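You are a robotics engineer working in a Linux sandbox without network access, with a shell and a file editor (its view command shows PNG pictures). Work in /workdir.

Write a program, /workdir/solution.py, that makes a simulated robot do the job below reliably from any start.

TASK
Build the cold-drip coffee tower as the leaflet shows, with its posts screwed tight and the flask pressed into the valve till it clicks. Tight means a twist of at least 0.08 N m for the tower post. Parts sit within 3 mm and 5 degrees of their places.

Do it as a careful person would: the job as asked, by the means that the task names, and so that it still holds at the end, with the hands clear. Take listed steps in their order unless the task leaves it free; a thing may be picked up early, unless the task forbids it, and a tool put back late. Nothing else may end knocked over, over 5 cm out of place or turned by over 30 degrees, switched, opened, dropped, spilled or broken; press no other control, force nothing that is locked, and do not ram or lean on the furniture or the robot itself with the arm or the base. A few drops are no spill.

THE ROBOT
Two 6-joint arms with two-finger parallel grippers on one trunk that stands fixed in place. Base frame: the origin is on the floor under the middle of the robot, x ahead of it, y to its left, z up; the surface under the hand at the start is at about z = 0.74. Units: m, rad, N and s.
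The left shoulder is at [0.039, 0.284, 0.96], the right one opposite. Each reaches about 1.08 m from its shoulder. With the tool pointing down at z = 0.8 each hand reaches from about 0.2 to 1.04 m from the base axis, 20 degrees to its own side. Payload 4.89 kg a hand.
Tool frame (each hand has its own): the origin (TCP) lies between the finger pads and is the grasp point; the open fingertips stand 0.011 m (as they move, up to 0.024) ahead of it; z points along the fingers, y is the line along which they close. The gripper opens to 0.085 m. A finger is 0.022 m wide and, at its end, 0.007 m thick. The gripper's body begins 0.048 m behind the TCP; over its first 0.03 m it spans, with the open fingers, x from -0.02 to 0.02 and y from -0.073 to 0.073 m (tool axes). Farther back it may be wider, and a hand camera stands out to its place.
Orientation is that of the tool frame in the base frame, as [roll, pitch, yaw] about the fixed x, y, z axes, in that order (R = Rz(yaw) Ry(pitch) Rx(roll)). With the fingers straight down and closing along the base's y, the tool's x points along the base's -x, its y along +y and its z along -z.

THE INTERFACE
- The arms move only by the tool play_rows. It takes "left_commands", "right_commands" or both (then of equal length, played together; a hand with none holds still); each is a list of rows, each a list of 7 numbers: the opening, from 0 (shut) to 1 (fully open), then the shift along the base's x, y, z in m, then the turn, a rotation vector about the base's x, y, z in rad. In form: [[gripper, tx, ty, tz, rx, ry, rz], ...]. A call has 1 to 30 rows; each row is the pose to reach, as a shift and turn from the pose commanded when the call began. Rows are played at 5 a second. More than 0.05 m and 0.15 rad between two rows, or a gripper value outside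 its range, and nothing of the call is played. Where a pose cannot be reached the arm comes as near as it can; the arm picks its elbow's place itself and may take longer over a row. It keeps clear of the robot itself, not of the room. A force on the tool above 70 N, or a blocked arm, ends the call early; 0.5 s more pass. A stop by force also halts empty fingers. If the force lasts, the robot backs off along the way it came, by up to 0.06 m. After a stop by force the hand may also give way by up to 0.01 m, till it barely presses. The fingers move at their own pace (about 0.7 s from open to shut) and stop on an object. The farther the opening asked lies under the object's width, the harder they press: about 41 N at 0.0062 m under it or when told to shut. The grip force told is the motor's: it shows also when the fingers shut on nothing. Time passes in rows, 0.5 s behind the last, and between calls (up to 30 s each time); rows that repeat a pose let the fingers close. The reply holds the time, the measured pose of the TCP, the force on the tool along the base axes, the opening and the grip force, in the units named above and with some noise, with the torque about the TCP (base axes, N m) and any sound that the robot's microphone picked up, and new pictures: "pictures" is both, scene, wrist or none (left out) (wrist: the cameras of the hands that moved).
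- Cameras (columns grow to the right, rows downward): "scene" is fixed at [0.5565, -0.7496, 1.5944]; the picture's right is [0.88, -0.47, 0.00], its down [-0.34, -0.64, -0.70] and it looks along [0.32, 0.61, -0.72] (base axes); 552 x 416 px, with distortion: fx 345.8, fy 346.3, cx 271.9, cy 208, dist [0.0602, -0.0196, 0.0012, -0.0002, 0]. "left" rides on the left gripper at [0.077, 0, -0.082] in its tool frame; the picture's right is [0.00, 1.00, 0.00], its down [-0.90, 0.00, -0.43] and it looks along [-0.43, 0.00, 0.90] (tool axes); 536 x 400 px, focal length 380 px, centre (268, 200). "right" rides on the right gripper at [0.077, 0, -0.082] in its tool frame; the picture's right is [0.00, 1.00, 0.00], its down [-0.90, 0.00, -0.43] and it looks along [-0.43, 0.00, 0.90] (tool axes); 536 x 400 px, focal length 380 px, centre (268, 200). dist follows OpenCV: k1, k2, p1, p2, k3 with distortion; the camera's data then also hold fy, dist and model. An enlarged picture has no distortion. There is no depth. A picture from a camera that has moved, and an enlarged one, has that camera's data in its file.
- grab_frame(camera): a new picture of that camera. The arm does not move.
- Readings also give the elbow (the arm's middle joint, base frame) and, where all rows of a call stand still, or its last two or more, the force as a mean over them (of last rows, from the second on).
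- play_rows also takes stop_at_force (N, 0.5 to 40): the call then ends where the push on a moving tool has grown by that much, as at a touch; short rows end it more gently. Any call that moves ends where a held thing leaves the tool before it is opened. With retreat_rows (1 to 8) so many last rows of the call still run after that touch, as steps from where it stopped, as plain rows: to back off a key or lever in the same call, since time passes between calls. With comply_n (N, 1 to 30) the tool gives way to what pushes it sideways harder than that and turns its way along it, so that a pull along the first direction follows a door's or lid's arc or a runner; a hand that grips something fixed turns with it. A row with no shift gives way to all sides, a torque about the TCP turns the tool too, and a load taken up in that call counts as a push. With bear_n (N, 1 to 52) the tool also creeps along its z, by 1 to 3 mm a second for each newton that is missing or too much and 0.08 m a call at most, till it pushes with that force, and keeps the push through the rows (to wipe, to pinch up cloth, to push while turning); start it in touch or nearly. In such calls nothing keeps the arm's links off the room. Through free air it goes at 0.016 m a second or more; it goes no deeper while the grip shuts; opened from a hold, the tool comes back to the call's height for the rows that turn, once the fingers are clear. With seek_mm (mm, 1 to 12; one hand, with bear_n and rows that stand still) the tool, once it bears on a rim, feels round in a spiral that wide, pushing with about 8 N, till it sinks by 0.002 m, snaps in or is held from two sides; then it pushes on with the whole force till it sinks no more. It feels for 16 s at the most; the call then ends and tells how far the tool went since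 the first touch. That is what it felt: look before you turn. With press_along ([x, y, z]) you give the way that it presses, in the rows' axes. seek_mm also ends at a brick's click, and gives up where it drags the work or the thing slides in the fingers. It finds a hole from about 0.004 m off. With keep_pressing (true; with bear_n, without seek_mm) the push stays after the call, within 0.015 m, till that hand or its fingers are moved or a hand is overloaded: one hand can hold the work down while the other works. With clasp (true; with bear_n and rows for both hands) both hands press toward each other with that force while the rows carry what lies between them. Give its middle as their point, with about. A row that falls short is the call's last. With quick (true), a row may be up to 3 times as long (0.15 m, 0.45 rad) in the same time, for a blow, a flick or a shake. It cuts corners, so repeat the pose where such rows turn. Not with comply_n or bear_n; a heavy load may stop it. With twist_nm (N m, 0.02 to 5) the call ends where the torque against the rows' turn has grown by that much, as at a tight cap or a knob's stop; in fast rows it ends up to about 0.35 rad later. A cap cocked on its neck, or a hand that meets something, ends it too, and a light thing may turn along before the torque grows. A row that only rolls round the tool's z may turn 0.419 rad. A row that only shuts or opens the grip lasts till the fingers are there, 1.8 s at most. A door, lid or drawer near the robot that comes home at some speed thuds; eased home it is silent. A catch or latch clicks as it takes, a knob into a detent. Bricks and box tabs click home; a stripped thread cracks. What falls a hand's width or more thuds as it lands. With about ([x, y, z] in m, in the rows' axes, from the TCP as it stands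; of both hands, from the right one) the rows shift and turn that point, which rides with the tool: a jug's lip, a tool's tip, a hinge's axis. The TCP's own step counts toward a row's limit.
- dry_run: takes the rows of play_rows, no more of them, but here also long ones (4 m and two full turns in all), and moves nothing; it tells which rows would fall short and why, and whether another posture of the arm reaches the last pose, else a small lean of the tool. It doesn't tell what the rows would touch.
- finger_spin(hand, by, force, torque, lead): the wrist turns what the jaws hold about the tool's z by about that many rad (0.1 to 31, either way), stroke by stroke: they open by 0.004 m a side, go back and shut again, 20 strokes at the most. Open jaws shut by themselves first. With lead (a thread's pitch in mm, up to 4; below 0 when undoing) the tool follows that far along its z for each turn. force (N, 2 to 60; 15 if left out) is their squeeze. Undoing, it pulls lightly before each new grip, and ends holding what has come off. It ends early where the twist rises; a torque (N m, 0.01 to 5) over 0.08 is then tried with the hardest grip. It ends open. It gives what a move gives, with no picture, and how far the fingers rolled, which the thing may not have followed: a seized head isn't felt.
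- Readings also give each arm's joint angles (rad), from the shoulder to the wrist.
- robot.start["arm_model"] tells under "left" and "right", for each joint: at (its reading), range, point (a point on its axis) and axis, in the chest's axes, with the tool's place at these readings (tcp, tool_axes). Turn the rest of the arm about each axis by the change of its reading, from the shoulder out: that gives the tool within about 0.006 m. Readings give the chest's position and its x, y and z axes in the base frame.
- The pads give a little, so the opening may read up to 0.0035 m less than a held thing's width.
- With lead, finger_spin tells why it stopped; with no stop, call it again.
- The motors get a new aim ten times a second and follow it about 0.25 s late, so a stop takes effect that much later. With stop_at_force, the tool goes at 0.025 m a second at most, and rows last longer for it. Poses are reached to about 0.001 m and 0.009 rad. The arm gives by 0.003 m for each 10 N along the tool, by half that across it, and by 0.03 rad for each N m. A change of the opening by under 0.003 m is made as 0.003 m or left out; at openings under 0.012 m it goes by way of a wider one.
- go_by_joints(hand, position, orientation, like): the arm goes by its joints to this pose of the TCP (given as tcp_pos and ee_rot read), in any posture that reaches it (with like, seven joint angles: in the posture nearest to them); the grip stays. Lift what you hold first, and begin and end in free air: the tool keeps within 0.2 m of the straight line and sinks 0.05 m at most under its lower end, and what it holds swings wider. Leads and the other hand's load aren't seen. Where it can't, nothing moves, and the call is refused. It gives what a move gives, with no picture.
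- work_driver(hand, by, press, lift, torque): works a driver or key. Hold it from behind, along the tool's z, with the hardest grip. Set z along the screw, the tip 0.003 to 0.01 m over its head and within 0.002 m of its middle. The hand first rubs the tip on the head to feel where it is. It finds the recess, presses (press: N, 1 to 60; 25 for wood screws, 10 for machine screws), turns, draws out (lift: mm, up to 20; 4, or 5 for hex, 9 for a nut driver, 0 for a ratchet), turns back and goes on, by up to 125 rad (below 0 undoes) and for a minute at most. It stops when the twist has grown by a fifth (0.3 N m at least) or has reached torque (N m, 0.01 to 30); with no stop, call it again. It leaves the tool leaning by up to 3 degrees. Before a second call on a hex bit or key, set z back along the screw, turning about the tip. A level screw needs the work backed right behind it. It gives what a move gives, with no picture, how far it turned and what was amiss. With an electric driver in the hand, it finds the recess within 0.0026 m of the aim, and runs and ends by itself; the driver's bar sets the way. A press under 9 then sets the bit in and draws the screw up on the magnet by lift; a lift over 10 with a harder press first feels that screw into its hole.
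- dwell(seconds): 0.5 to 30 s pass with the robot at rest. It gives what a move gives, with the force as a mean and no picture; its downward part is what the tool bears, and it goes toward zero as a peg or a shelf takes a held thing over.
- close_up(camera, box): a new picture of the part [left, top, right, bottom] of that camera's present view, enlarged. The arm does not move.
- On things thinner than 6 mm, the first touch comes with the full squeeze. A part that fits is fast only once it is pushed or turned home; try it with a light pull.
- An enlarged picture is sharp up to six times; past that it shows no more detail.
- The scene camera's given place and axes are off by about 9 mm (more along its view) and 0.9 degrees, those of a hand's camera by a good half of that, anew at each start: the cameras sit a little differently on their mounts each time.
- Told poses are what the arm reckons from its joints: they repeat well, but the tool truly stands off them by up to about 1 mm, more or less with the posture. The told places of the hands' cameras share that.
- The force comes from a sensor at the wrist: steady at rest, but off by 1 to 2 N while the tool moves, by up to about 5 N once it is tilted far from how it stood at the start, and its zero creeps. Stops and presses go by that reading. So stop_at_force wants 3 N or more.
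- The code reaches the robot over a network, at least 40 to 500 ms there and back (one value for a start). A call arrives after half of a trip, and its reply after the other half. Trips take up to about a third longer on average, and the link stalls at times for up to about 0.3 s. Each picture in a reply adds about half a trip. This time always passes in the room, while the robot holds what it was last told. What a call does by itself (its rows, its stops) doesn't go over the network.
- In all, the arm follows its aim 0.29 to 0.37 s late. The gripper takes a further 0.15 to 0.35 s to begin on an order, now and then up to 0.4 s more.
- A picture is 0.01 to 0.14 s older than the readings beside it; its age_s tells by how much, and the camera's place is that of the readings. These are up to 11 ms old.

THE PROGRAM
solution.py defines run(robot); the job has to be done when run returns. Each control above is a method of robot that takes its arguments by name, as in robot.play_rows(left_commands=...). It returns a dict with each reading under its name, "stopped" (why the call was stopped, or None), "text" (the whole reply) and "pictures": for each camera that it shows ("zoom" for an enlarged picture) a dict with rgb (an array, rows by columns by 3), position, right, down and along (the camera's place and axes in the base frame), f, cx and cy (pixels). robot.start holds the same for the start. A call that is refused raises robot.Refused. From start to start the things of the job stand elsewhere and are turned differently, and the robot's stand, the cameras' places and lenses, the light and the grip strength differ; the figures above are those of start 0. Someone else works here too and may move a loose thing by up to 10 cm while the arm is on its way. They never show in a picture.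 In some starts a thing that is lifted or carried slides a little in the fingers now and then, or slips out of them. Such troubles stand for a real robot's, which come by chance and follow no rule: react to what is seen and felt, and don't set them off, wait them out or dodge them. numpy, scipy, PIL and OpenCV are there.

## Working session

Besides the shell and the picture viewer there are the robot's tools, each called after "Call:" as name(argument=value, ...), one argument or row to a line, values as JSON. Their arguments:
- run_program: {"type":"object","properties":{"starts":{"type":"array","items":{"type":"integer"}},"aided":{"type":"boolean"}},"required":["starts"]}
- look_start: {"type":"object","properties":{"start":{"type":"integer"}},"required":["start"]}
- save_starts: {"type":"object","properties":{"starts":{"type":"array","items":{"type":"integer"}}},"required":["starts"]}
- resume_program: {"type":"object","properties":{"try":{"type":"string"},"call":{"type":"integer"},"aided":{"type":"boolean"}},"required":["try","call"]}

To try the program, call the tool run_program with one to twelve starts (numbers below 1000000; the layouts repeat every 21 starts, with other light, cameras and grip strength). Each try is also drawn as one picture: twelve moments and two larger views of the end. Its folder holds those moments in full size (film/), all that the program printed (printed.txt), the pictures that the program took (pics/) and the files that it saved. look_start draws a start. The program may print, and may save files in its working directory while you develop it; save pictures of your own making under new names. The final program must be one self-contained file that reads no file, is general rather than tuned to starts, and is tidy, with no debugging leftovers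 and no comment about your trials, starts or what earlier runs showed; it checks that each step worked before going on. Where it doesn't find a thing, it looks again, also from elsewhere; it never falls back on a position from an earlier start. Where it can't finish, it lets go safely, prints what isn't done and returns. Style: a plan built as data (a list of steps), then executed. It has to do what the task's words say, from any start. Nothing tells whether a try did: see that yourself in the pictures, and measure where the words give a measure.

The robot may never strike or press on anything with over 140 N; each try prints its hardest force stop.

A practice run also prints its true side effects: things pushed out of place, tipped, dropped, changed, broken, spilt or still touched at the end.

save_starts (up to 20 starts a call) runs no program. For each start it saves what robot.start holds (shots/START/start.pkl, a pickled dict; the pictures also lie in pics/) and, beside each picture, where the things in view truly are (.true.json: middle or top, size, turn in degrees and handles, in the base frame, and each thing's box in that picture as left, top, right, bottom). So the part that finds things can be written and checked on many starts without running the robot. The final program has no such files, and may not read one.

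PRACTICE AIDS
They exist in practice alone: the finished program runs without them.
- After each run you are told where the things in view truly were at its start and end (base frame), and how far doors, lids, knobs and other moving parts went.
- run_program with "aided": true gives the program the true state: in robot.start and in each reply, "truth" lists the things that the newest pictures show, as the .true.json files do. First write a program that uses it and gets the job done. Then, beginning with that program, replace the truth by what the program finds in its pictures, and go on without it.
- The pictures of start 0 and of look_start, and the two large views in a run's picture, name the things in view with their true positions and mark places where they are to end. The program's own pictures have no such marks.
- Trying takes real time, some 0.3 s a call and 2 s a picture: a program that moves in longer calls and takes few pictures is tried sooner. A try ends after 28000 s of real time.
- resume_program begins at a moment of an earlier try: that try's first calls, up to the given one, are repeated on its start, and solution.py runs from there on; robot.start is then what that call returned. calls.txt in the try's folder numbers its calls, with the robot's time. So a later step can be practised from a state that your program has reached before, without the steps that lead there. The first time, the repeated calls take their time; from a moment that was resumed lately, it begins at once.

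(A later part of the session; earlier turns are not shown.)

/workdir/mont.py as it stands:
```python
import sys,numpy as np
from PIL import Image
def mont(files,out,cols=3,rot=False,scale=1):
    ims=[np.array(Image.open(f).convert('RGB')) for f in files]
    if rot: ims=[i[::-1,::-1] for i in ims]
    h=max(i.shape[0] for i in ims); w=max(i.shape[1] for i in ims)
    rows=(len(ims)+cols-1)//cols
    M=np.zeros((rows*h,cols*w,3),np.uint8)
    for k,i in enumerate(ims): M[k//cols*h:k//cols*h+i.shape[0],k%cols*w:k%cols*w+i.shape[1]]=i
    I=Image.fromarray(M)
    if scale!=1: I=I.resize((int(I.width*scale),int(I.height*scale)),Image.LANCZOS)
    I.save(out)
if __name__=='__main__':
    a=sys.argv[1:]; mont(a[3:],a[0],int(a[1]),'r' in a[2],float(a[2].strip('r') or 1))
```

```bash
cd /workdir && ls && cat src/a_geometry.py && cat src/b_robot_shape.py
```

```text
base_lib.py
exp1.py
fixL0.npy
k.py
kin.py
mont.py
pics
runs
shots
solution.py
src
start0
t.py
tools_list.py
v
vis0.py
"""Builds the cold-drip coffee tower of the leaflet with two arms and their hand cameras."""
import heapq
from dataclasses import dataclass, field

import cv2
import numpy as np
from scipy.ndimage import gaussian_filter1d, map_coordinates
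from scipy.optimize import least_squares
from scipy.spatial.transform import Rotation

# ---------------------------------------------------------------- frames

MM = 0.001
TABLE = 0.74
UP = np.array([0.0, 0.0, 1.0])
FINGERS_DOWN = np.diag([-1.0, 1.0, -1.0])
norm = np.linalg.norm


class Trouble(Exception):
    """A step did not go as planned."""


def turn(vector):
    return Rotation.from_rotvec(vector).as_matrix()


def turn_of(matrix):
    return Rotation.from_matrix(matrix).as_rotvec()


def yawed(angle):
    return turn(np.multiply.outer(angle, UP))


def pitched(angle):
    return turn(np.multiply.outer(angle, [0.0, -1.0, 0.0]))


def level(angle):
    return np.array([np.cos(angle), np.sin(angle), 0.0])


def bearing(vector):
    return np.arctan2(vector[1], vector[0])


def wrapped(angle, period=2 * np.pi):
    return (angle + period / 2) % period - period / 2


def swing(start, end):
    """The smallest rotation that takes one unit vector to another."""
    axis = np.cross(start, end)
    if norm(axis) < 1e-9:
        return np.eye(3) if start @ end > 0 else turn([np.pi, 0, 0])
    return turn(axis / norm(axis) * np.arctan2(norm(axis), start @ end))


@dataclass
class Pose:
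    """A place and an orientation, or a stack of them."""
    p: np.ndarray
    R: np.ndarray = field(default_factory=lambda: np.eye(3))

    def __matmul__(self, other):
        return Pose(self.p + np.einsum('...ij,...j->...i', self.R, other.p), self.R @ other.R)

    def __getitem__(self, index):
        return Pose(self.p[index], self.R[index])

    def inverse(self):
        back = np.swapaxes(self.R, -1, -2)
        return Pose(-np.einsum('...ij,...j->...i', back, self.p), back)

    def shifted(self, by):
        return Pose(self.p + by, self.R)

    def place(self, points):
        return np.asarray(points) @ np.swapaxes(self.R, -1, -2) + (self.p if self.p.ndim == 1 else self.p[:, None])

    @property
    def axis(self):
        return self.R[..., 2]

    @property
    def yaw(self):
        return bearing(self.R[:, 0])

    @property
    def tilt(self):
        return np.arccos(np.clip(self.R[2, 2], -1, 1))


def stacked(poses):
    return Pose(np.array([pose.p for pose in poses]), np.array([pose.R for pose in poses]))


# ---------------------------------------------------------------- the robot's shape and reach

SIDES = {'left': 1.0, 'right': -1.0}
SHOULDER = np.array([0.06, -0.42, 0.96])
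UPPER_ARM, FOREARM, WRIST_ASIDE, WRIST_LINK, TOOL_LENGTH = 0.425, 0.392, 0.134, 0.100, 0.242
JOINT_LOW = np.array([-2.5, -1.2, 0.30, -0.9, 0.50, -2.88])
JOINT_HIGH = np.array([2.5, 1.8, 2.62, 4.6, 2.64, 2.88])
FULL_OPENING = 0.085
CAMERA = Pose(np.array([0.077, 0.0, -0.082]), np.array([[0, 1, 0], [-0.9028, 0, -0.43], [-0.43, 0, 0.9028]]).T)
LINK_RADII = np.array([0.045] * 4 + [0.041] * 8)


def shoulder(side):
    return SHOULDER * [1, -SIDES[side], 1]


def posture(side, tools):
    """Joint angles (nan where out of reach) and the middles of the spheres that make up the links."""
    mirror = np.array([1.0, -SIDES[side], 1.0])
    R = tools.R * np.outer(mirror, mirror)
    z = R[:, :, 2]
    wrist = tools.p * mirror - TOOL_LENGTH * z - SHOULDER
    with np.errstate(invalid='ignore'):
        pan = np.arctan2(wrist[:, 1], wrist[:, 0]) - np.arcsin(WRIST_ASIDE / np.hypot(wrist[:, 0], wrist[:, 1]))
        ahead = np.stack([np.cos(pan), np.sin(pan), 0 * pan], 1)
        aside = np.cross(UP, ahead)
        pitch = np.arctan2((z * ahead).sum(1), -z[:, 2])
        link = np.cos(pitch)[:, None] * ahead + np.sin(pitch)[:, None] * UP
        knuckle = wrist - WRIST_LINK * link
        out, high = (knuckle * ahead).sum(1), knuckle[:, 2]
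        bend = np.arccos((out ** 2 + high ** 2 - UPPER_ARM ** 2 - FOREARM ** 2) / (2 * UPPER_ARM * FOREARM))
        lean = np.arctan2(out, high) - np.arctan2(FOREARM * np.sin(bend), UPPER_ARM + FOREARM * np.cos(bend))
        joints = np.stack([pan, lean, bend, lean + bend + pitch, np.arccos(np.clip((z * aside).sum(1), -1, 1)),
                           np.arctan2((link * R[:, :, 1]).sum(1), -(link * R[:, :, 0]).sum(1))], 1)
    elbow = UPPER_ARM * (np.sin(lean)[:, None] * ahead + np.cos(lean)[:, None] * UP) + 0.007 * aside
    end = knuckle - 0.127 * aside
    middles = [end + share * (elbow - end) for share in (0.12, 0.26, 0.42, 0.6)]
    middles += [end + offset * aside for offset in (-0.025, 0.02, 0.07)]
    middles += [knuckle + offset * link for offset in (-0.025, 0.015, 0.055)] + [wrist, wrist - 0.025 * z]
    return joints, (np.stack(middles, 1) + SHOULDER) * mirror


def joint_slack(joints):
    return np.nan_to_num(np.minimum(joints - JOINT_LOW, JOINT_HIGH - joints).min(1), nan=-1.0)


def fingertip(opening):
    """How far the fingertips stand ahead of the tool's origin."""
    return np.sqrt(0.05715 ** 2 - (opening / 2 - 0.0057) ** 2) - 0.0327


def hand_spheres(opening):
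    """Rows of x, y, z and radius in the tool's frame."""
    half, tip = opening / 2 / MM, fingertip(opening) / MM
    spheres = [(0, 0, z, 39) for z in (-135, -160, -190, -215)]
    spheres += [(0, y, z, 18) for y, z in ((0, -66), (-24, -88), (24, -88))]
    spheres += [(28 * np.cos(a), 28 * np.sin(a), -114, 10) for a in np.arange(0.4, 6.3, 0.785)]
    spheres += [(-46, y, z, 10) for y in (-10, 10) for z in (-92, -115)]
    spheres += [(80, 0, -103, 20), (55, 0, -116, 8)]
    for sign in (-1, 1):
        spheres += [(x, sign * (half + 3.5), tip - 3.5, 3.8) for x in (-7.5, 7.5)]
        spheres += [(x, sign * (half + 7), tip - back, 7) for x in (-4, 4) for back in (14, 30)]
        spheres += [(x, sign * (half + 10), tip - 46, 9) for x in (-8, 8)]
        low, high = np.array([half + 28, tip - 52]), np.array([58 + half / 7, -68 - half / 2.2])
        for y, z in (low, (low + high) / 2, high):
            spheres += [(x, sign * y, z, 8) for x in (-7, 7)]
    return np.array(spheres, float) * MM


def depth_outside(points, drums):
    """Distance of points from the nearest of some cylinders (rows of middle, axis, radius and half length)."""
    if not len(drums):
        return np.ones(points.shape[:-1])
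    flat = points.reshape(-1, 3)
    middles, axes = drums[:, :3], drums[:, 3:6]
    along = flat @ axes.T - (middles * axes).sum(1)
    squared = (flat ** 2).sum(1)[:, None] - 2 * flat @ middles.T + (middles ** 2).sum(1)
    out = np.sqrt(np.maximum(squared - along ** 2, 0)) - drums[:, 6]
    over = np.abs(along) - drums[:, 7]
    depth = np.where((out > 0) & (over > 0), np.hypot(out, over), np.maximum(out, over))
    return depth.min(1).reshape(points.shape[:-1])


@dataclass
class Space:
    """What an arm has to keep clear of, and the spheres that ride with its tool."""
    side: str
    drums: np.ndarray
    spheres: np.ndarray

    def clearance(self, tools, table=True):
        """The smallest gap at each of the poses; -1 where the arm can't take the pose."""
        joints, links = posture(self.side, tools)
        gaps = np.full(len(joints), -1.0)
        radii = np.r_[self.spheres[:, 3], LINK_RADII]
        usable = np.flatnonzero(joint_slack(joints) > 0)
        for part in np.array_split(usable, len(usable) // 100 + 1):
            hand = tools[part].place(self.spheres[:, :3])
            points = np.concatenate([hand, links[part]], 1)
            depth = depth_outside(points, self.drums)
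            if table:
                depth = np.minimum(depth, points[..., 2] - TABLE)
            own = norm(hand[:, :, None] - links[part, None, :5], axis=-1) - self.spheres[:, 3:] - LINK_RADII[:5]
            gaps[part] = np.minimum((depth - radii).min(1), own.min((1, 2), initial=1.0))
        return gaps


# ---------------------------------------------------------------- routes

ROOMY = 0.025


def straight(start, end, step=0.01):
    count = int(max(norm(end.p - start.p) / step, norm(turn_of(end.R @ start.R.T)) / 0.1)) + 2
    share = np.linspace(0, 1, count)[:, None]
    return Pose(start.p + share * (end.p - start.p), turn(share * turn_of(end.R @ start.R.T)) @ start.R)


def find_route(space, start, goal):
    """A clear chain of tool poses. It turns about the vertical as far as it can, so that a load stays upright."""
    change = goal.R @ start.R.T
    lean = turn_of(swing(change.T @ UP, UP))
    twist = turn_of(change @ turn(lean).T)[2]
    ends = stacked([start, goal])
    joints = posture(space.side, ends)[0]
    wanted = np.nan_to_num((joints[1, 5] - joints[0, 5]) * SIDES[space.side] * -1
                           + (joints[0, 0] - joints[1, 0]) * SIDES[space.side])
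    twist = min(twist + 2 * np.pi * np.arange(-1, 2), key=lambda angle: abs(angle - wanted))
    sweep = 0.08 * (abs(twist) + norm(lean))
    end_gaps = space.clearance(ends)

    def poses(states):
        return Pose(states[:, :3], yawed(states[:, 3] * twist) @ turn(states[:, 3:] * lean) @ start.R)

    def is_clear(states):
        need = np.full(len(states), ROOMY)
        for end, gap in zip(ends.p, end_gaps):
            need = np.minimum(need, max(gap - 0.002, -0.004) + 0.2 * norm(states[:, :3] - end, axis=1))
        return space.clearance(poses(states)) >= need

    def between(a, b):
        count = int(max(norm(b[:3] - a[:3]) / 0.012, abs(b[3] - a[3]) * sweep / 0.008)) + 2
        return np.linspace(a, b, count)

    nodes = np.array([[*start.p, 0], [*goal.p, 1]])
    if is_clear(between(*nodes)[1:]).all():
        return poses(between(*nodes))
    random = np.random.default_rng(0)
    checked = {}
    extra = [[*(end + rise * UP), share] for end in ends.p for rise in (0, 0.04, 0.09, 0.15, 0.22, 0.3)
             for share in (0, 0.5, 1)]
    for spread in (0.08, 0.2, 0.3):
        cloud = random.uniform([*(ends.p.min(0) - spread), -0.2], [*(ends.p.max(0) + spread), 1.2], (250, 4))
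        cloud[:, 3] = cloud[:, 3].clip(0, 1)
        cloud = np.array(extra + list(cloud))
        cloud = cloud[(cloud[:, 0] > 0.42) & (cloud[:, 0] < max(0.95, *ends.p[:, 0]) + 0.001)]
        nodes, extra = np.vstack([nodes, cloud[is_clear(cloud)][:110]]), []
        chain = cheapest_chain(nodes * [1, 1, 1, sweep], checked,
                               lambda i, j: is_clear(between(nodes[i], nodes[j])[1:]).all())
        if chain:
            return poses(np.vstack([nodes[:1]] + [between(nodes[i], nodes[j])[1:] for i, j in zip(chain, chain[1:])]))
    raise Trouble('no clear way for the %s arm' % space.side)


def cheapest_chain(nodes, checked, is_open, budget=500):
    """A* from node 0 to node 1 over all links, which are only checked when they are needed."""
    cost = norm(nodes[:, None] - nodes, axis=-1) + 0.02
    queue, came_from = [(0.0, 0.0, 0, None)], {}
    while queue and budget:
        _, so_far, node, before = heapq.heappop(queue)
        if node in came_from:
            continue
        if before is not None:
            if (before, node) not in checked:
                checked[before, node] = is_open(before, node)
                budget -= 1
            if not checked[before, node]:
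                continue
        came_from[node] = before
        if node == 1:
            chain = [1]
            while chain[0]:
                chain.insert(0, came_from[chain[0]])
            return chain
        for other in range(len(nodes)):
            if other not in came_from:
                total = so_far + cost[node, other]
                heapq.heappush(queue, (total + 1.3 * cost[other, 1] * (other != 1), total, other, node))
    return None
```

```bash
cd /workdir && cat base_lib.py && cat vis0.py && cat t.py && ls runs runs/005_start0 shots/0 shots/0/pics
```

```text
import numpy as np, time, pickle
from scipy.spatial.transform import Rotation as Rot
from PIL import Image
def Rm(rpy): return Rot.from_euler('xyz', rpy).as_matrix()
def Rz(a): return Rot.from_euler('z', a).as_matrix()
def Ry(a): return Rot.from_euler('y', a).as_matrix()
def Rx(a): return Rot.from_euler('x', a).as_matrix()
DOWN = np.diag([-1., 1., -1.])
class Arm:
    def __init__(s, robot, name):
        s.r, s.n = robot, name
        s.last = robot.start
        s.p = np.array(robot.start[name+'_tcp_pos']); s.R = Rm(robot.start[name+'_ee_rot']); s.g = min(1., robot.start[name+'_gripper_width']/0.085)
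    def meas(s):
        return np.array(s.last[s.n+'_tcp_pos']), Rm(s.last[s.n+'_ee_rot'])
    def go(s, p=None, R=None, g=None, step=0.04, rstep=0.13, hold=0, **kw):
        p = s.p if p is None else np.array(p, float); R = s.R if R is None else R
        if g is not None: s.g = g
        d = p - s.p; rv = Rot.from_matrix(R @ s.R.T).as_rotvec()
        n = max(1, int(np.ceil(max(np.linalg.norm(d)/step, np.linalg.norm(rv)/rstep))))
        fr = [(i+1)/n for i in range(n)] + [1.]*hold
        f0 = 0
        while fr:
            ch, fr = fr[:30], fr[30:]
            rows = [[s.g, *(d*(f-f0)), *(rv*(f-f0))] for f in ch]
            s.last = s.r.play_rows(**{s.n+'_commands': [[float(x) for x in r] for r in rows]}, **kw)
            f0 = ch[-1]
            short = [k for k in s.last if 'reach' in k]
            if s.last['stopped'] or short:
                if short: print('SHORT', short, s.last[short[0]])
                s.p, s.R = s.meas(); return s.last
        s.p, s.R = p, R
        return s.last
def save(pic, name):
    Image.fromarray(pic['rgb']).save(name+'.png'); pickle.dump(pic, open(name+'.pkl','wb'))
CAMP = np.array([0.077,0,-0.082]); CAMZ = np.array([-0.43,0,0.9029])
def view_pose(target, dist, az, pitch):
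    R = Rz(az)@Ry(-pitch)@DOWN
    return np.array(target) - R@(CAMP + dist*CAMZ), R
def proj(pic, P):
    d = np.array(P) - pic['position']; z = d@pic['along']
    return np.array([pic['cx']+pic['f']*(d@pic['right'])/z, pic['cy']+pic['f']*(d@pic['down'])/z]), z
def zoom(robot, cam, pic, P, size, name=None):
    (u,v),z = proj(pic,P); h = max(34, size*pic['f']/z/2); w = h*1.34
    u = np.clip(u,w,536-w); v = np.clip(v,h,400-h)
    p = robot.close_up(camera=cam, box=[int(u-w),int(v-h),int(u+w),int(v+h)])['pictures']['zoom']
    if name: save(p,name)
    return p

def brief(A, tag=''):
    r=A.last; n=A.n
    extra=[l for l in r['text'].split('\n') if not l.startswith(('left_','right_','chest','time_s')) and 'allow a turn' not in l]
    print(f"{tag:10s} t={r['time_s']} p={r[n+'_tcp_pos']} rot={r[n+'_ee_rot']} F={r[n+'_ft_force']} T={r[n+'_ft_torque']} w={r[n+'_gripper_width']} g={r[n+'_grasp_force']}", [e[:90] for e in extra] or "")
def truth(r, name):
    return [(t['centre'],t['yaw'],t['tilt']) for t in r['truth'] if t['name']==name]
def sync(A, r):
    A.last=r; A.p,A.R=A.meas()
def tipz(w): return 0.011+np.sqrt(0.05715**2-(w/2-0.0057)**2)-0.0437
import numpy as np, cv2
from scipy.spatial.transform import Rotation as Rot
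from scipy.optimize import least_squares
from scipy.ndimage import map_coordinates, gaussian_filter1d
def turn(v): return Rot.from_rotvec(v).as_matrix()
class View:
    def __init__(s, pic, fix=np.zeros(6)):
        s.pic = pic; s.rgb = pic['rgb']; s.f, s.c = pic['f'], np.array([pic['cx'], pic['cy']])
        u, _, vt = np.linalg.svd(np.array([pic['right'], pic['down'], pic['along']]).T)
        s.C0, s.p0 = u @ vt, np.array(pic['position'], float)
        s.log = np.log(cv2.GaussianBlur(s.rgb.astype(np.float32), (0, 0), 0.8) + 12)
        s.mount(fix)
    def mount(s, fix):
        s.C, s.p = s.C0 @ turn(fix[3:]), s.p0 + s.C0 @ fix[:3]
    def project(s, P):
        d = (np.asarray(P) - s.p) @ s.C
        return s.f * d[..., :2] / d[..., 2:] + s.c - 0.5
    def ray(s, uv):
        d = (np.asarray(uv, float) + 0.5 - s.c) / s.f
        return np.concatenate([d, np.ones(d.shape[:-1] + (1,))], -1) @ s.C.T
    def on_level(s, uv, z):
        d = s.ray(uv); return s.p + d * ((z - s.p[2]) / d[..., 2:])
def ring(r, z, n=96, at=(0, 0)):
    a = np.arange(n) * 2 * np.pi / n
    return np.c_[at[0] + r * np.cos(a), at[1] + r * np.sin(a), np.full(n, z)]
def hull_outline(view, L, R, p, n=90):
    uv = view.project(L @ R.T + p)
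    i = cv2.convexHull(uv.astype(np.float32), returnPoints=False)[:, 0]
    j = np.roll(i, -1); e = uv[j] - uv[i]; ln = np.linalg.norm(e, axis=1); s = np.r_[0, np.cumsum(ln)]
    t = (np.arange(n) + .5) / n * s[-1]; k = np.searchsorted(s, t) - 1; w = ((t - s[k]) / ln[k])[:, None]
    return L[i[k]] * (1 - w) + L[j[k]] * w, np.c_[e[k, 1], -e[k, 0]] / ln[k, None], uv[i]
def edges(view, tint, uv, nrm, reach):
    F = view.log @ np.array(tint, np.float32)
    t = np.arange(-reach - 2, reach + 2.01, 0.5); tan = nrm[:, ::-1] * [1, -1]
    pts = uv[:, None, None] + t[None, :, None, None] * nrm[:, None, None] + np.array([-1.5, 0, 1.5])[None, None, :, None] * tan[:, None, None]
    prof = map_coordinates(F, [pts[..., 1], pts[..., 0]], order=1, mode='nearest').mean(2)
    g = -gaussian_filter1d(prof, 1.5, axis=1, order=1) * 2
    k = np.argmax(g[:, 4:-4], 1) + 4; i = np.arange(len(k))
    a, b, c = g[i, k - 1], g[i, k], g[i, k + 1]
    off = t[k] + 0.5 * np.clip((a - c) / (2 * (a - 2 * b + c) - 1e-9), -1, 1)
    q = uv + off[:, None] * nrm
    return q, b, (q > 2).all(1) & (q[:, 0] < F.shape[1] - 3) & (q[:, 1] < F.shape[0] - 3) & (b >= a) & (b >= c)
exec(open('src/a_geometry.py').read()+open('src/b_robot_shape.py').read())
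import time
for side in SIDES:
    T=Pose(np.array([[0.7,0.3*SIDES[side],1.0]]*2),yawed(np.array([0,0.5]))@FINGERS_DOWN); print(side,posture(side,T)[0].round(3))
    T=Pose(np.array([[0.7,0.3*SIDES[side],1.0],[0.7,0.0,1.0]]),yawed(np.array([0,0.]))@FINGERS_DOWN); print(side,posture(side,T)[0].round(3))
drums=np.array([[.72+.074*np.cos(a),.074*np.sin(a),.905,0,0,1,.009,.149] for a in (0,2.09,4.19)]+[[.72,0,.752,0,0,1,.096,.012]])
sp=Space('right',drums,hand_spheres(.047)); print(len(sp.spheres))
print(sp.clearance(Pose(np.array([[.72,0,.864]]*3),yawed(np.array([0,.1,.2]))@FINGERS_DOWN)))
t=time.time(); r=find_route(sp,Pose(np.array([.7,-.2,.85]),yawed(2.5)@FINGERS_DOWN),Pose(np.array([.72,0,1.08]),yawed(-1.5)@FINGERS_DOWN)); print(time.time()-t,r.p[::6].round(3),posture('right',r)[0][::6,5].round(2))
runs:
002_start1
003_start0
004_start0
005_start0
006_start0
007_start0
008_start0
009_start0
010_start0
011_start0
012_start0
012_start21

runs/005_start0:
brass_finial_s.pkl
brass_finial_s.png
brass_finial_s_w.pkl
brass_finial_s_w.png
brass_finial_t.pkl
brass_finial_t.png
brass_finial_t_w.pkl
brass_finial_t_w.png
calls.txt
china_funnel_s.pkl
china_funnel_s.png
china_funnel_s_w.pkl
china_funnel_s_w.png
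china_funnel_t.pkl
china_funnel_t.png
china_funnel_t_w.pkl
china_funnel_t_w.png
drip_spreader_s.pkl
drip_spreader_s.png
drip_spreader_s_w.pkl
drip_spreader_s_w.png
drip_spreader_t.pkl
drip_spreader_t.png
drip_spreader_t_w.pkl
drip_spreader_t_w.png
drip_valve_s.pkl
drip_valve_s.png
drip_valve_s_w.pkl
drip_valve_s_w.png
drip_valve_t.pkl
drip_valve_t.png
drip_valve_t_w.pkl
drip_valve_t_w.png
film
film.png
flask_lid_s.pkl
flask_lid_s.png
flask_lid_s_w.pkl
flask_lid_s_w.png
flask_lid_t.pkl
flask_lid_t.png
flask_lid_t_w.pkl
flask_lid_t_w.png
glass_carafe_s.pkl
glass_carafe_s.png
glass_carafe_s_w.pkl
glass_carafe_s_w.png
glass_carafe_t.pkl
glass_carafe_t.png
glass_carafe_t_w.pkl
glass_carafe_t_w.png
grip0.pkl
grip0.png
grip0_w.pkl
grip0_w.png
grip1.pkl
grip1.png
grip1_w.pkl
grip1_w.png
grip2.pkl
grip2.png
grip2_w.pkl
grip2_w.png
grip3.pkl
grip3.png
grip3_w.pkl
grip3_w.png
grip4.pkl
grip4.png
grip4_w.pkl
grip4_w.png
grip5.pkl
grip5.png
grip5_w.pkl
grip5_w.png
grip6.pkl
grip6.png
grip6_w.pkl
grip6_w.png
grounds_cup_s.pkl
grounds_cup_s.png
grounds_cup_s_w.pkl
grounds_cup_s_w.png
grounds_cup_t.pkl
grounds_cup_t.png
grounds_cup_t_w.pkl
grounds_cup_t_w.png
large_cup_holder_s.pkl
large_cup_holder_s.png
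large_cup_holder_s_w.pkl
large_cup_holder_s_w.png
large_cup_holder_t0.pkl
large_cup_holder_t0.png
large_cup_holder_t0_w.pkl
large_cup_holder_t0_w.png
pics
post.pkl
post.png
post_0.pkl
post_0.png
post_1.pkl
post_1.png
post_2.pkl
post_2.png
post_3.pkl
post_3.png
post_4.pkl
post_4.png
post_w.pkl
post_w.png
printed.txt
small_cup_holder_s.pkl
small_cup_holder_s.png
small_cup_holder_s_w.pkl
small_cup_holder_s_w.png
small_cup_holder_t0.pkl
small_cup_holder_t0.png
small_cup_holder_t0_w.pkl
small_cup_holder_t0_w.png
solution.py
water_flask_s.pkl
water_flask_s.png
water_flask_s_w.pkl
water_flask_s_w.png
water_flask_t.pkl
water_flask_t.png
water_flask_t_w.pkl
water_flask_t_w.png
weighted_tower_base_s.pkl
weighted_tower_base_s.png
weighted_tower_base_s_w.pkl
weighted_tower_base_s_w.png
weighted_tower_base_t0.pkl
weighted_tower_base_t0.png
weighted_tower_base_t0_w.pkl
weighted_tower_base_t0_w.png
weighted_tower_base_t1.pkl
weighted_tower_base_t1.png
weighted_tower_base_t1_w.pkl
weighted_tower_base_t1_w.png
weighted_tower_base_t2.pkl
weighted_tower_base_t2.png
weighted_tower_base_t2_w.pkl
weighted_tower_base_t2_w.png

shots/0:
pics
start.pkl

shots/0/pics:
000_left.json
000_left.png
000_left.true.json
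000_right.json
000_right.png
000_right.true.json
000_scene.json
000_scene.png
000_scene.true.json
```

```bash
cd /workdir && python3 mont.py v/m1.png 4 r0.6 runs/005_start0/{brass_finial,china_funnel,drip_spreader,drip_valve,flask_lid,glass_carafe,grounds_cup,water_flask}_{t,s}.png && ls runs/002_start1 runs/002_start1/pics; cat shots/0/pics/000_scene.true.json | head -c 2500
```

```text
runs/002_start1:
pics

runs/002_start1/pics:
000_left.json
000_left.png
000_right.json
000_right.png
000_scene.json
000_scene.png
{"time_s": 0.0, "things": [{"name": "weighted tower base", "centre": [0.758, 0.097, 0.752], "size": [0.192, 0.192, 0.024], "yaw": -92.0, "tilt": 0, "foot_top_z": [0.74, 0.764], "box": [173, 185, 230, 229]}, {"name": "brass finial", "centre": [0.671, -0.321, 0.751], "size": [0.018, 0.018, 0.023], "yaw": -32.0, "tilt": 0, "foot_top_z": [0.74, 0.763], "box": [221, 314, 228, 325]}, {"name": "brass finial", "centre": [0.794, -0.136, 0.751], "size": [0.018, 0.018, 0.023], "yaw": 18.0, "tilt": 0, "foot_top_z": [0.74, 0.763], "box": [236, 246, 242, 255]}, {"name": "brass finial", "centre": [0.901, 0.076, 0.751], "size": [0.018, 0.018, 0.023], "yaw": 0.0, "tilt": 0, "foot_top_z": [0.74, 0.763], "box": [241, 193, 246, 201]}, {"name": "large cup holder", "centre": [0.686, 0.316, 0.747], "size": [0.156, 0.139, 0.015], "yaw": 14.0, "tilt": 0, "foot_top_z": [0.74, 0.755], "handles": [[0.679, 0.347, 0.747]], "box": [151, 165, 191, 194]}, {"name": "small cup holder", "centre": [0.775, 0.583, 0.747], "size": [0.156, 0.139, 0.015], "yaw": -3.0, "tilt": 0, "foot_top_z": [0.74, 0.755], "handles": [[0.776, 0.614, 0.747]], "box": [151, 124, 190, 147]}, {"name": "glass carafe", "centre": [0.679, -0.085, 0.79], "size": [0.074, 0.074, 0.1], "yaw": -2.0, "tilt": 0, "foot_top_z": [0.74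, 0.84], "handles": [[0.679, -0.085, 0.828]], "box": [183, 226, 211, 265]}, {"name": "china funnel", "centre": [0.641, -0.194, 0.751], "size": [0.054, 0.053, 0.022], "yaw": 35.0, "tilt": 0, "foot_top_z": [0.74, 0.762], "box": [186, 275, 207, 295]}, {"name": "grounds cup", "centre": [0.87, -0.302, 0.789], "size": [0.056, 0.056, 0.098], "yaw": 173.0, "tilt": 0, "foot_top_z": [0.74, 0.838], "box": [278, 257, 301, 292]}, {"name": "drip spreader", "centre": [0.74, -0.367, 0.762], "size": [0.048, 0.048, 0.044], "yaw": -170.0, "tilt": 0, "foot_top_z": [0.74, 0.784], "box": [247, 315, 265, 334]}, {"name": "drip valve", "centre": [0.83, -0.08, 0.766], "size": [0.038, 0.038, 0.052], "yaw": 63.0, "tilt": 0, "foot_top_z": [0.74, 0.792], "box": [236, 221, 249, 239]}, {"name": "flask lid", "centre": [0.827, -0.201, 0.75], "size": [0.052, 0.052, 0.02], "yaw": 26.0, "tilt": 0, "foot_top_z": [0.74, 0.76], "box": [250, 254, 267, 270]}, {"name": "tower post", "centre": [0.893, 0.385, 0.894], "size": [0.018, 0.018, 0.297], "yaw": -110.0, "tilt": 0, "foot_top_z": [0.746, 1.043], "box": [200, 80, 212, 146]}, {"name": "tower post", "centre": [0.874, 0.334, 0.894], "size": [0.018, 0.018, 0.297], "yaw": -110.0, "tilt": 0, "foo
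```

View /workdir/v/m1.png

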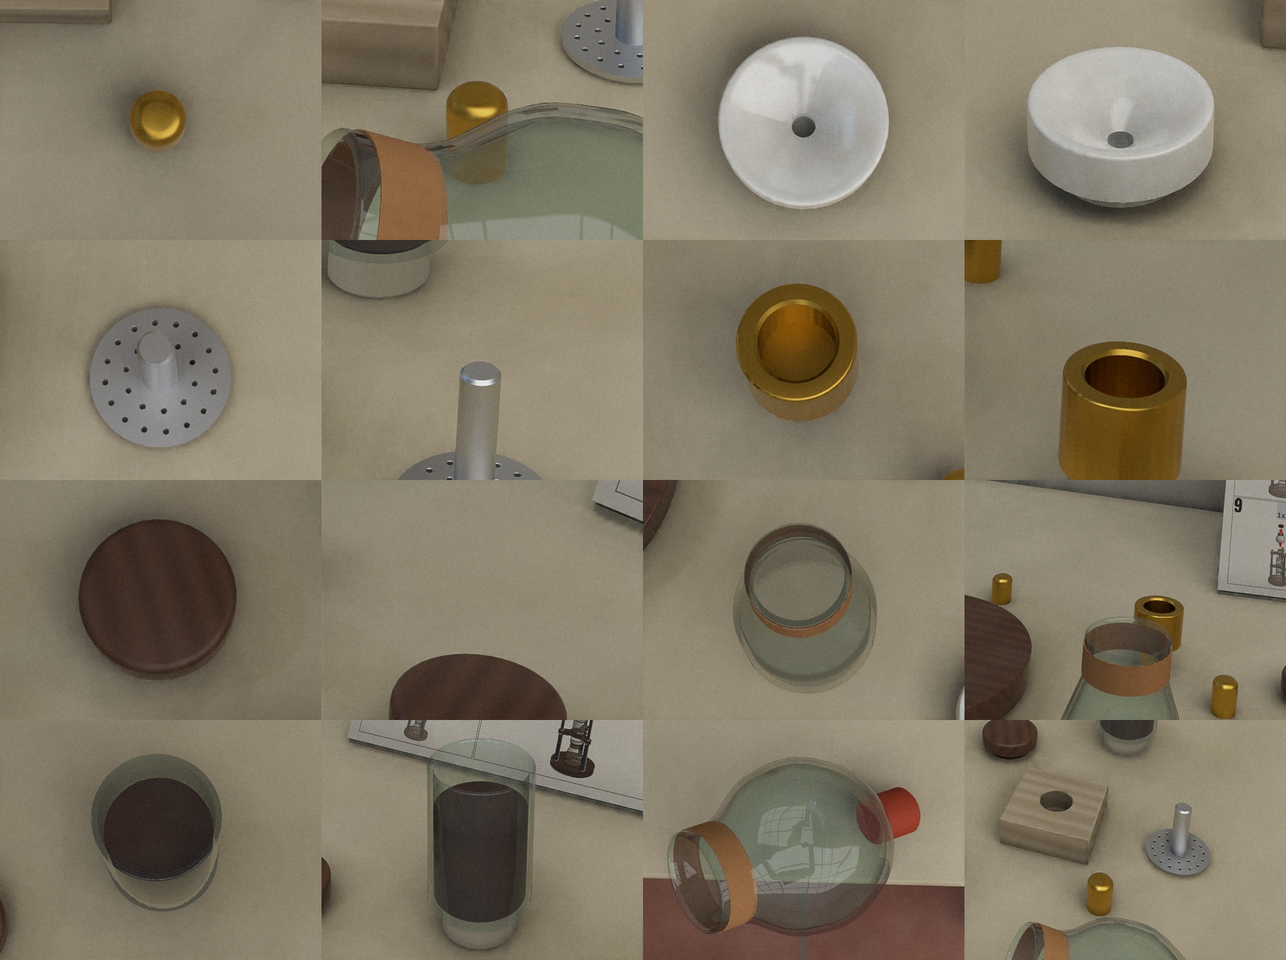

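View /workdir/start0/pics/000_scene.png

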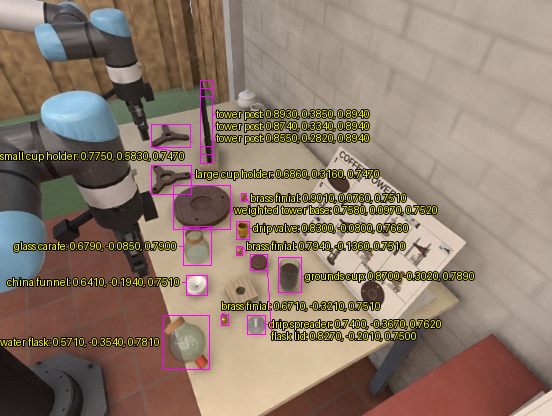

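```bash
cd /workdir && ls v runs/003_start0 runs/004_start0; python3 mont.py v/m2.png 4 r0.6 runs/005_start0/{post_0,post_1,post_2,post_3,post_4,large_cup_holder_t0,large_cup_holder_s,small_cup_holder_t0,small_cup_holder_s,weighted_tower_base_t0,weighted_tower_base_s,post_w}.png; python3 - <<'E'
import json
for t in json.load(open('shots/0/pics/000_scene.true.json'))['things']: print(t['name'],t['centre'],t['size'],t['yaw'],t['tilt'],t.get('handles'))
E
```

```text
runs/003_start0:
calls.txt
film
film.png
leaf.pkl
leaf.png
leaf_0_0.pkl
leaf_0_0.png
leaf_0_1.pkl
leaf_0_1.png
leaf_0_2.pkl
leaf_0_2.png
leaf_0_3.pkl
leaf_0_3.png
leaf_1_0.pkl
leaf_1_0.png
leaf_1_1.pkl
leaf_1_1.png
leaf_1_2.pkl
leaf_1_2.png
leaf_1_3.pkl
leaf_1_3.png
leaf_2_0.pkl
leaf_2_0.png
leaf_2_1.pkl
leaf_2_1.png
leaf_2_2.pkl
leaf_2_2.png
leaf_2_3.pkl
leaf_2_3.png
pics
printed.txt
solution.py

runs/004_start0:
calls.txt
film
film.png
leaf.pkl
leaf.png
leaf_0_0.pkl
leaf_0_0.png
leaf_0_1.pkl
leaf_0_1.png
leaf_0_2.pkl
leaf_0_2.png
leaf_0_3.pkl
leaf_0_3.png
leaf_0_4.pkl
leaf_0_4.png
leaf_0_5.pkl
leaf_0_5.png
leaf_1_0.pkl
leaf_1_0.png
leaf_1_1.pkl
leaf_1_1.png
leaf_1_2.pkl
leaf_1_2.png
leaf_1_3.pkl
leaf_1_3.png
leaf_1_4.pkl
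leaf_1_4.png
leaf_1_5.pkl
leaf_1_5.png
leaf_2_0.pkl
leaf_2_0.png
leaf_2_1.pkl
leaf_2_1.png
leaf_2_2.pkl
leaf_2_2.png
leaf_2_3.pkl
leaf_2_3.png
leaf_2_4.pkl
leaf_2_4.png
leaf_2_5.pkl
leaf_2_5.png
leaf_3_0.pkl
leaf_3_0.png
leaf_3_1.pkl
leaf_3_1.png
leaf_3_2.pkl
leaf_3_2.png
leaf_3_3.pkl
leaf_3_3.png
leaf_3_4.pkl
leaf_3_4.png
leaf_3_5.pkl
leaf_3_5.png
leaf_4_0.pkl
leaf_4_0.png
leaf_4_1.pkl
leaf_4_1.png
leaf_4_2.pkl
leaf_4_2.png
leaf_4_3.pkl
leaf_4_3.png
leaf_4_4.pkl
leaf_4_4.png
leaf_4_5.pkl
leaf_4_5.png
pics
printed.txt
solution.py

v:
a.png
b.png
l1.png
l2.png
l3.png
leaf.png
leafs.png
m1.png
scenes0.png
scenes18.png
scenes9.png
weighted tower base [0.758, 0.097, 0.752] [0.192, 0.192, 0.024] -92.0 0 None
brass finial [0.671, -0.321, 0.751] [0.018, 0.018, 0.023] -32.0 0 None
brass finial [0.794, -0.136, 0.751] [0.018, 0.018, 0.023] 18.0 0 None
brass finial [0.901, 0.076, 0.751] [0.018, 0.018, 0.023] 0.0 0 None
large cup holder [0.686, 0.316, 0.747] [0.156, 0.139, 0.015] 14.0 0 [[0.679, 0.347, 0.747]]
small cup holder [0.775, 0.583, 0.747] [0.156, 0.139, 0.015] -3.0 0 [[0.776, 0.614, 0.747]]
glass carafe [0.679, -0.085, 0.79] [0.074, 0.074, 0.1] -2.0 0 [[0.679, -0.085, 0.828]]
china funnel [0.641, -0.194, 0.751] [0.054, 0.053, 0.022] 35.0 0 None
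grounds cup [0.87, -0.302, 0.789] [0.056, 0.056, 0.098] 173.0 0 None
drip spreader [0.74, -0.367, 0.762] [0.048, 0.048, 0.044] -170.0 0 None
drip valve [0.83, -0.08, 0.766] [0.038, 0.038, 0.052] 63.0 0 None
flask lid [0.827, -0.201, 0.75] [0.052, 0.052, 0.02] 26.0 0 None
tower post [0.893, 0.385, 0.894] [0.018, 0.018, 0.297] -110.0 0 None
tower post [0.874, 0.334, 0.894] [0.018, 0.018, 0.297] -110.0 0 None
tower post [0.855, 0.282, 0.894] [0.018, 0.018, 0.297] -110.0 0 None
water flask [0.571, -0.354, 0.781] [0.086, 0.086, 0.125] -107.0 65 [[0.556, -0.31, 0.802]]
```

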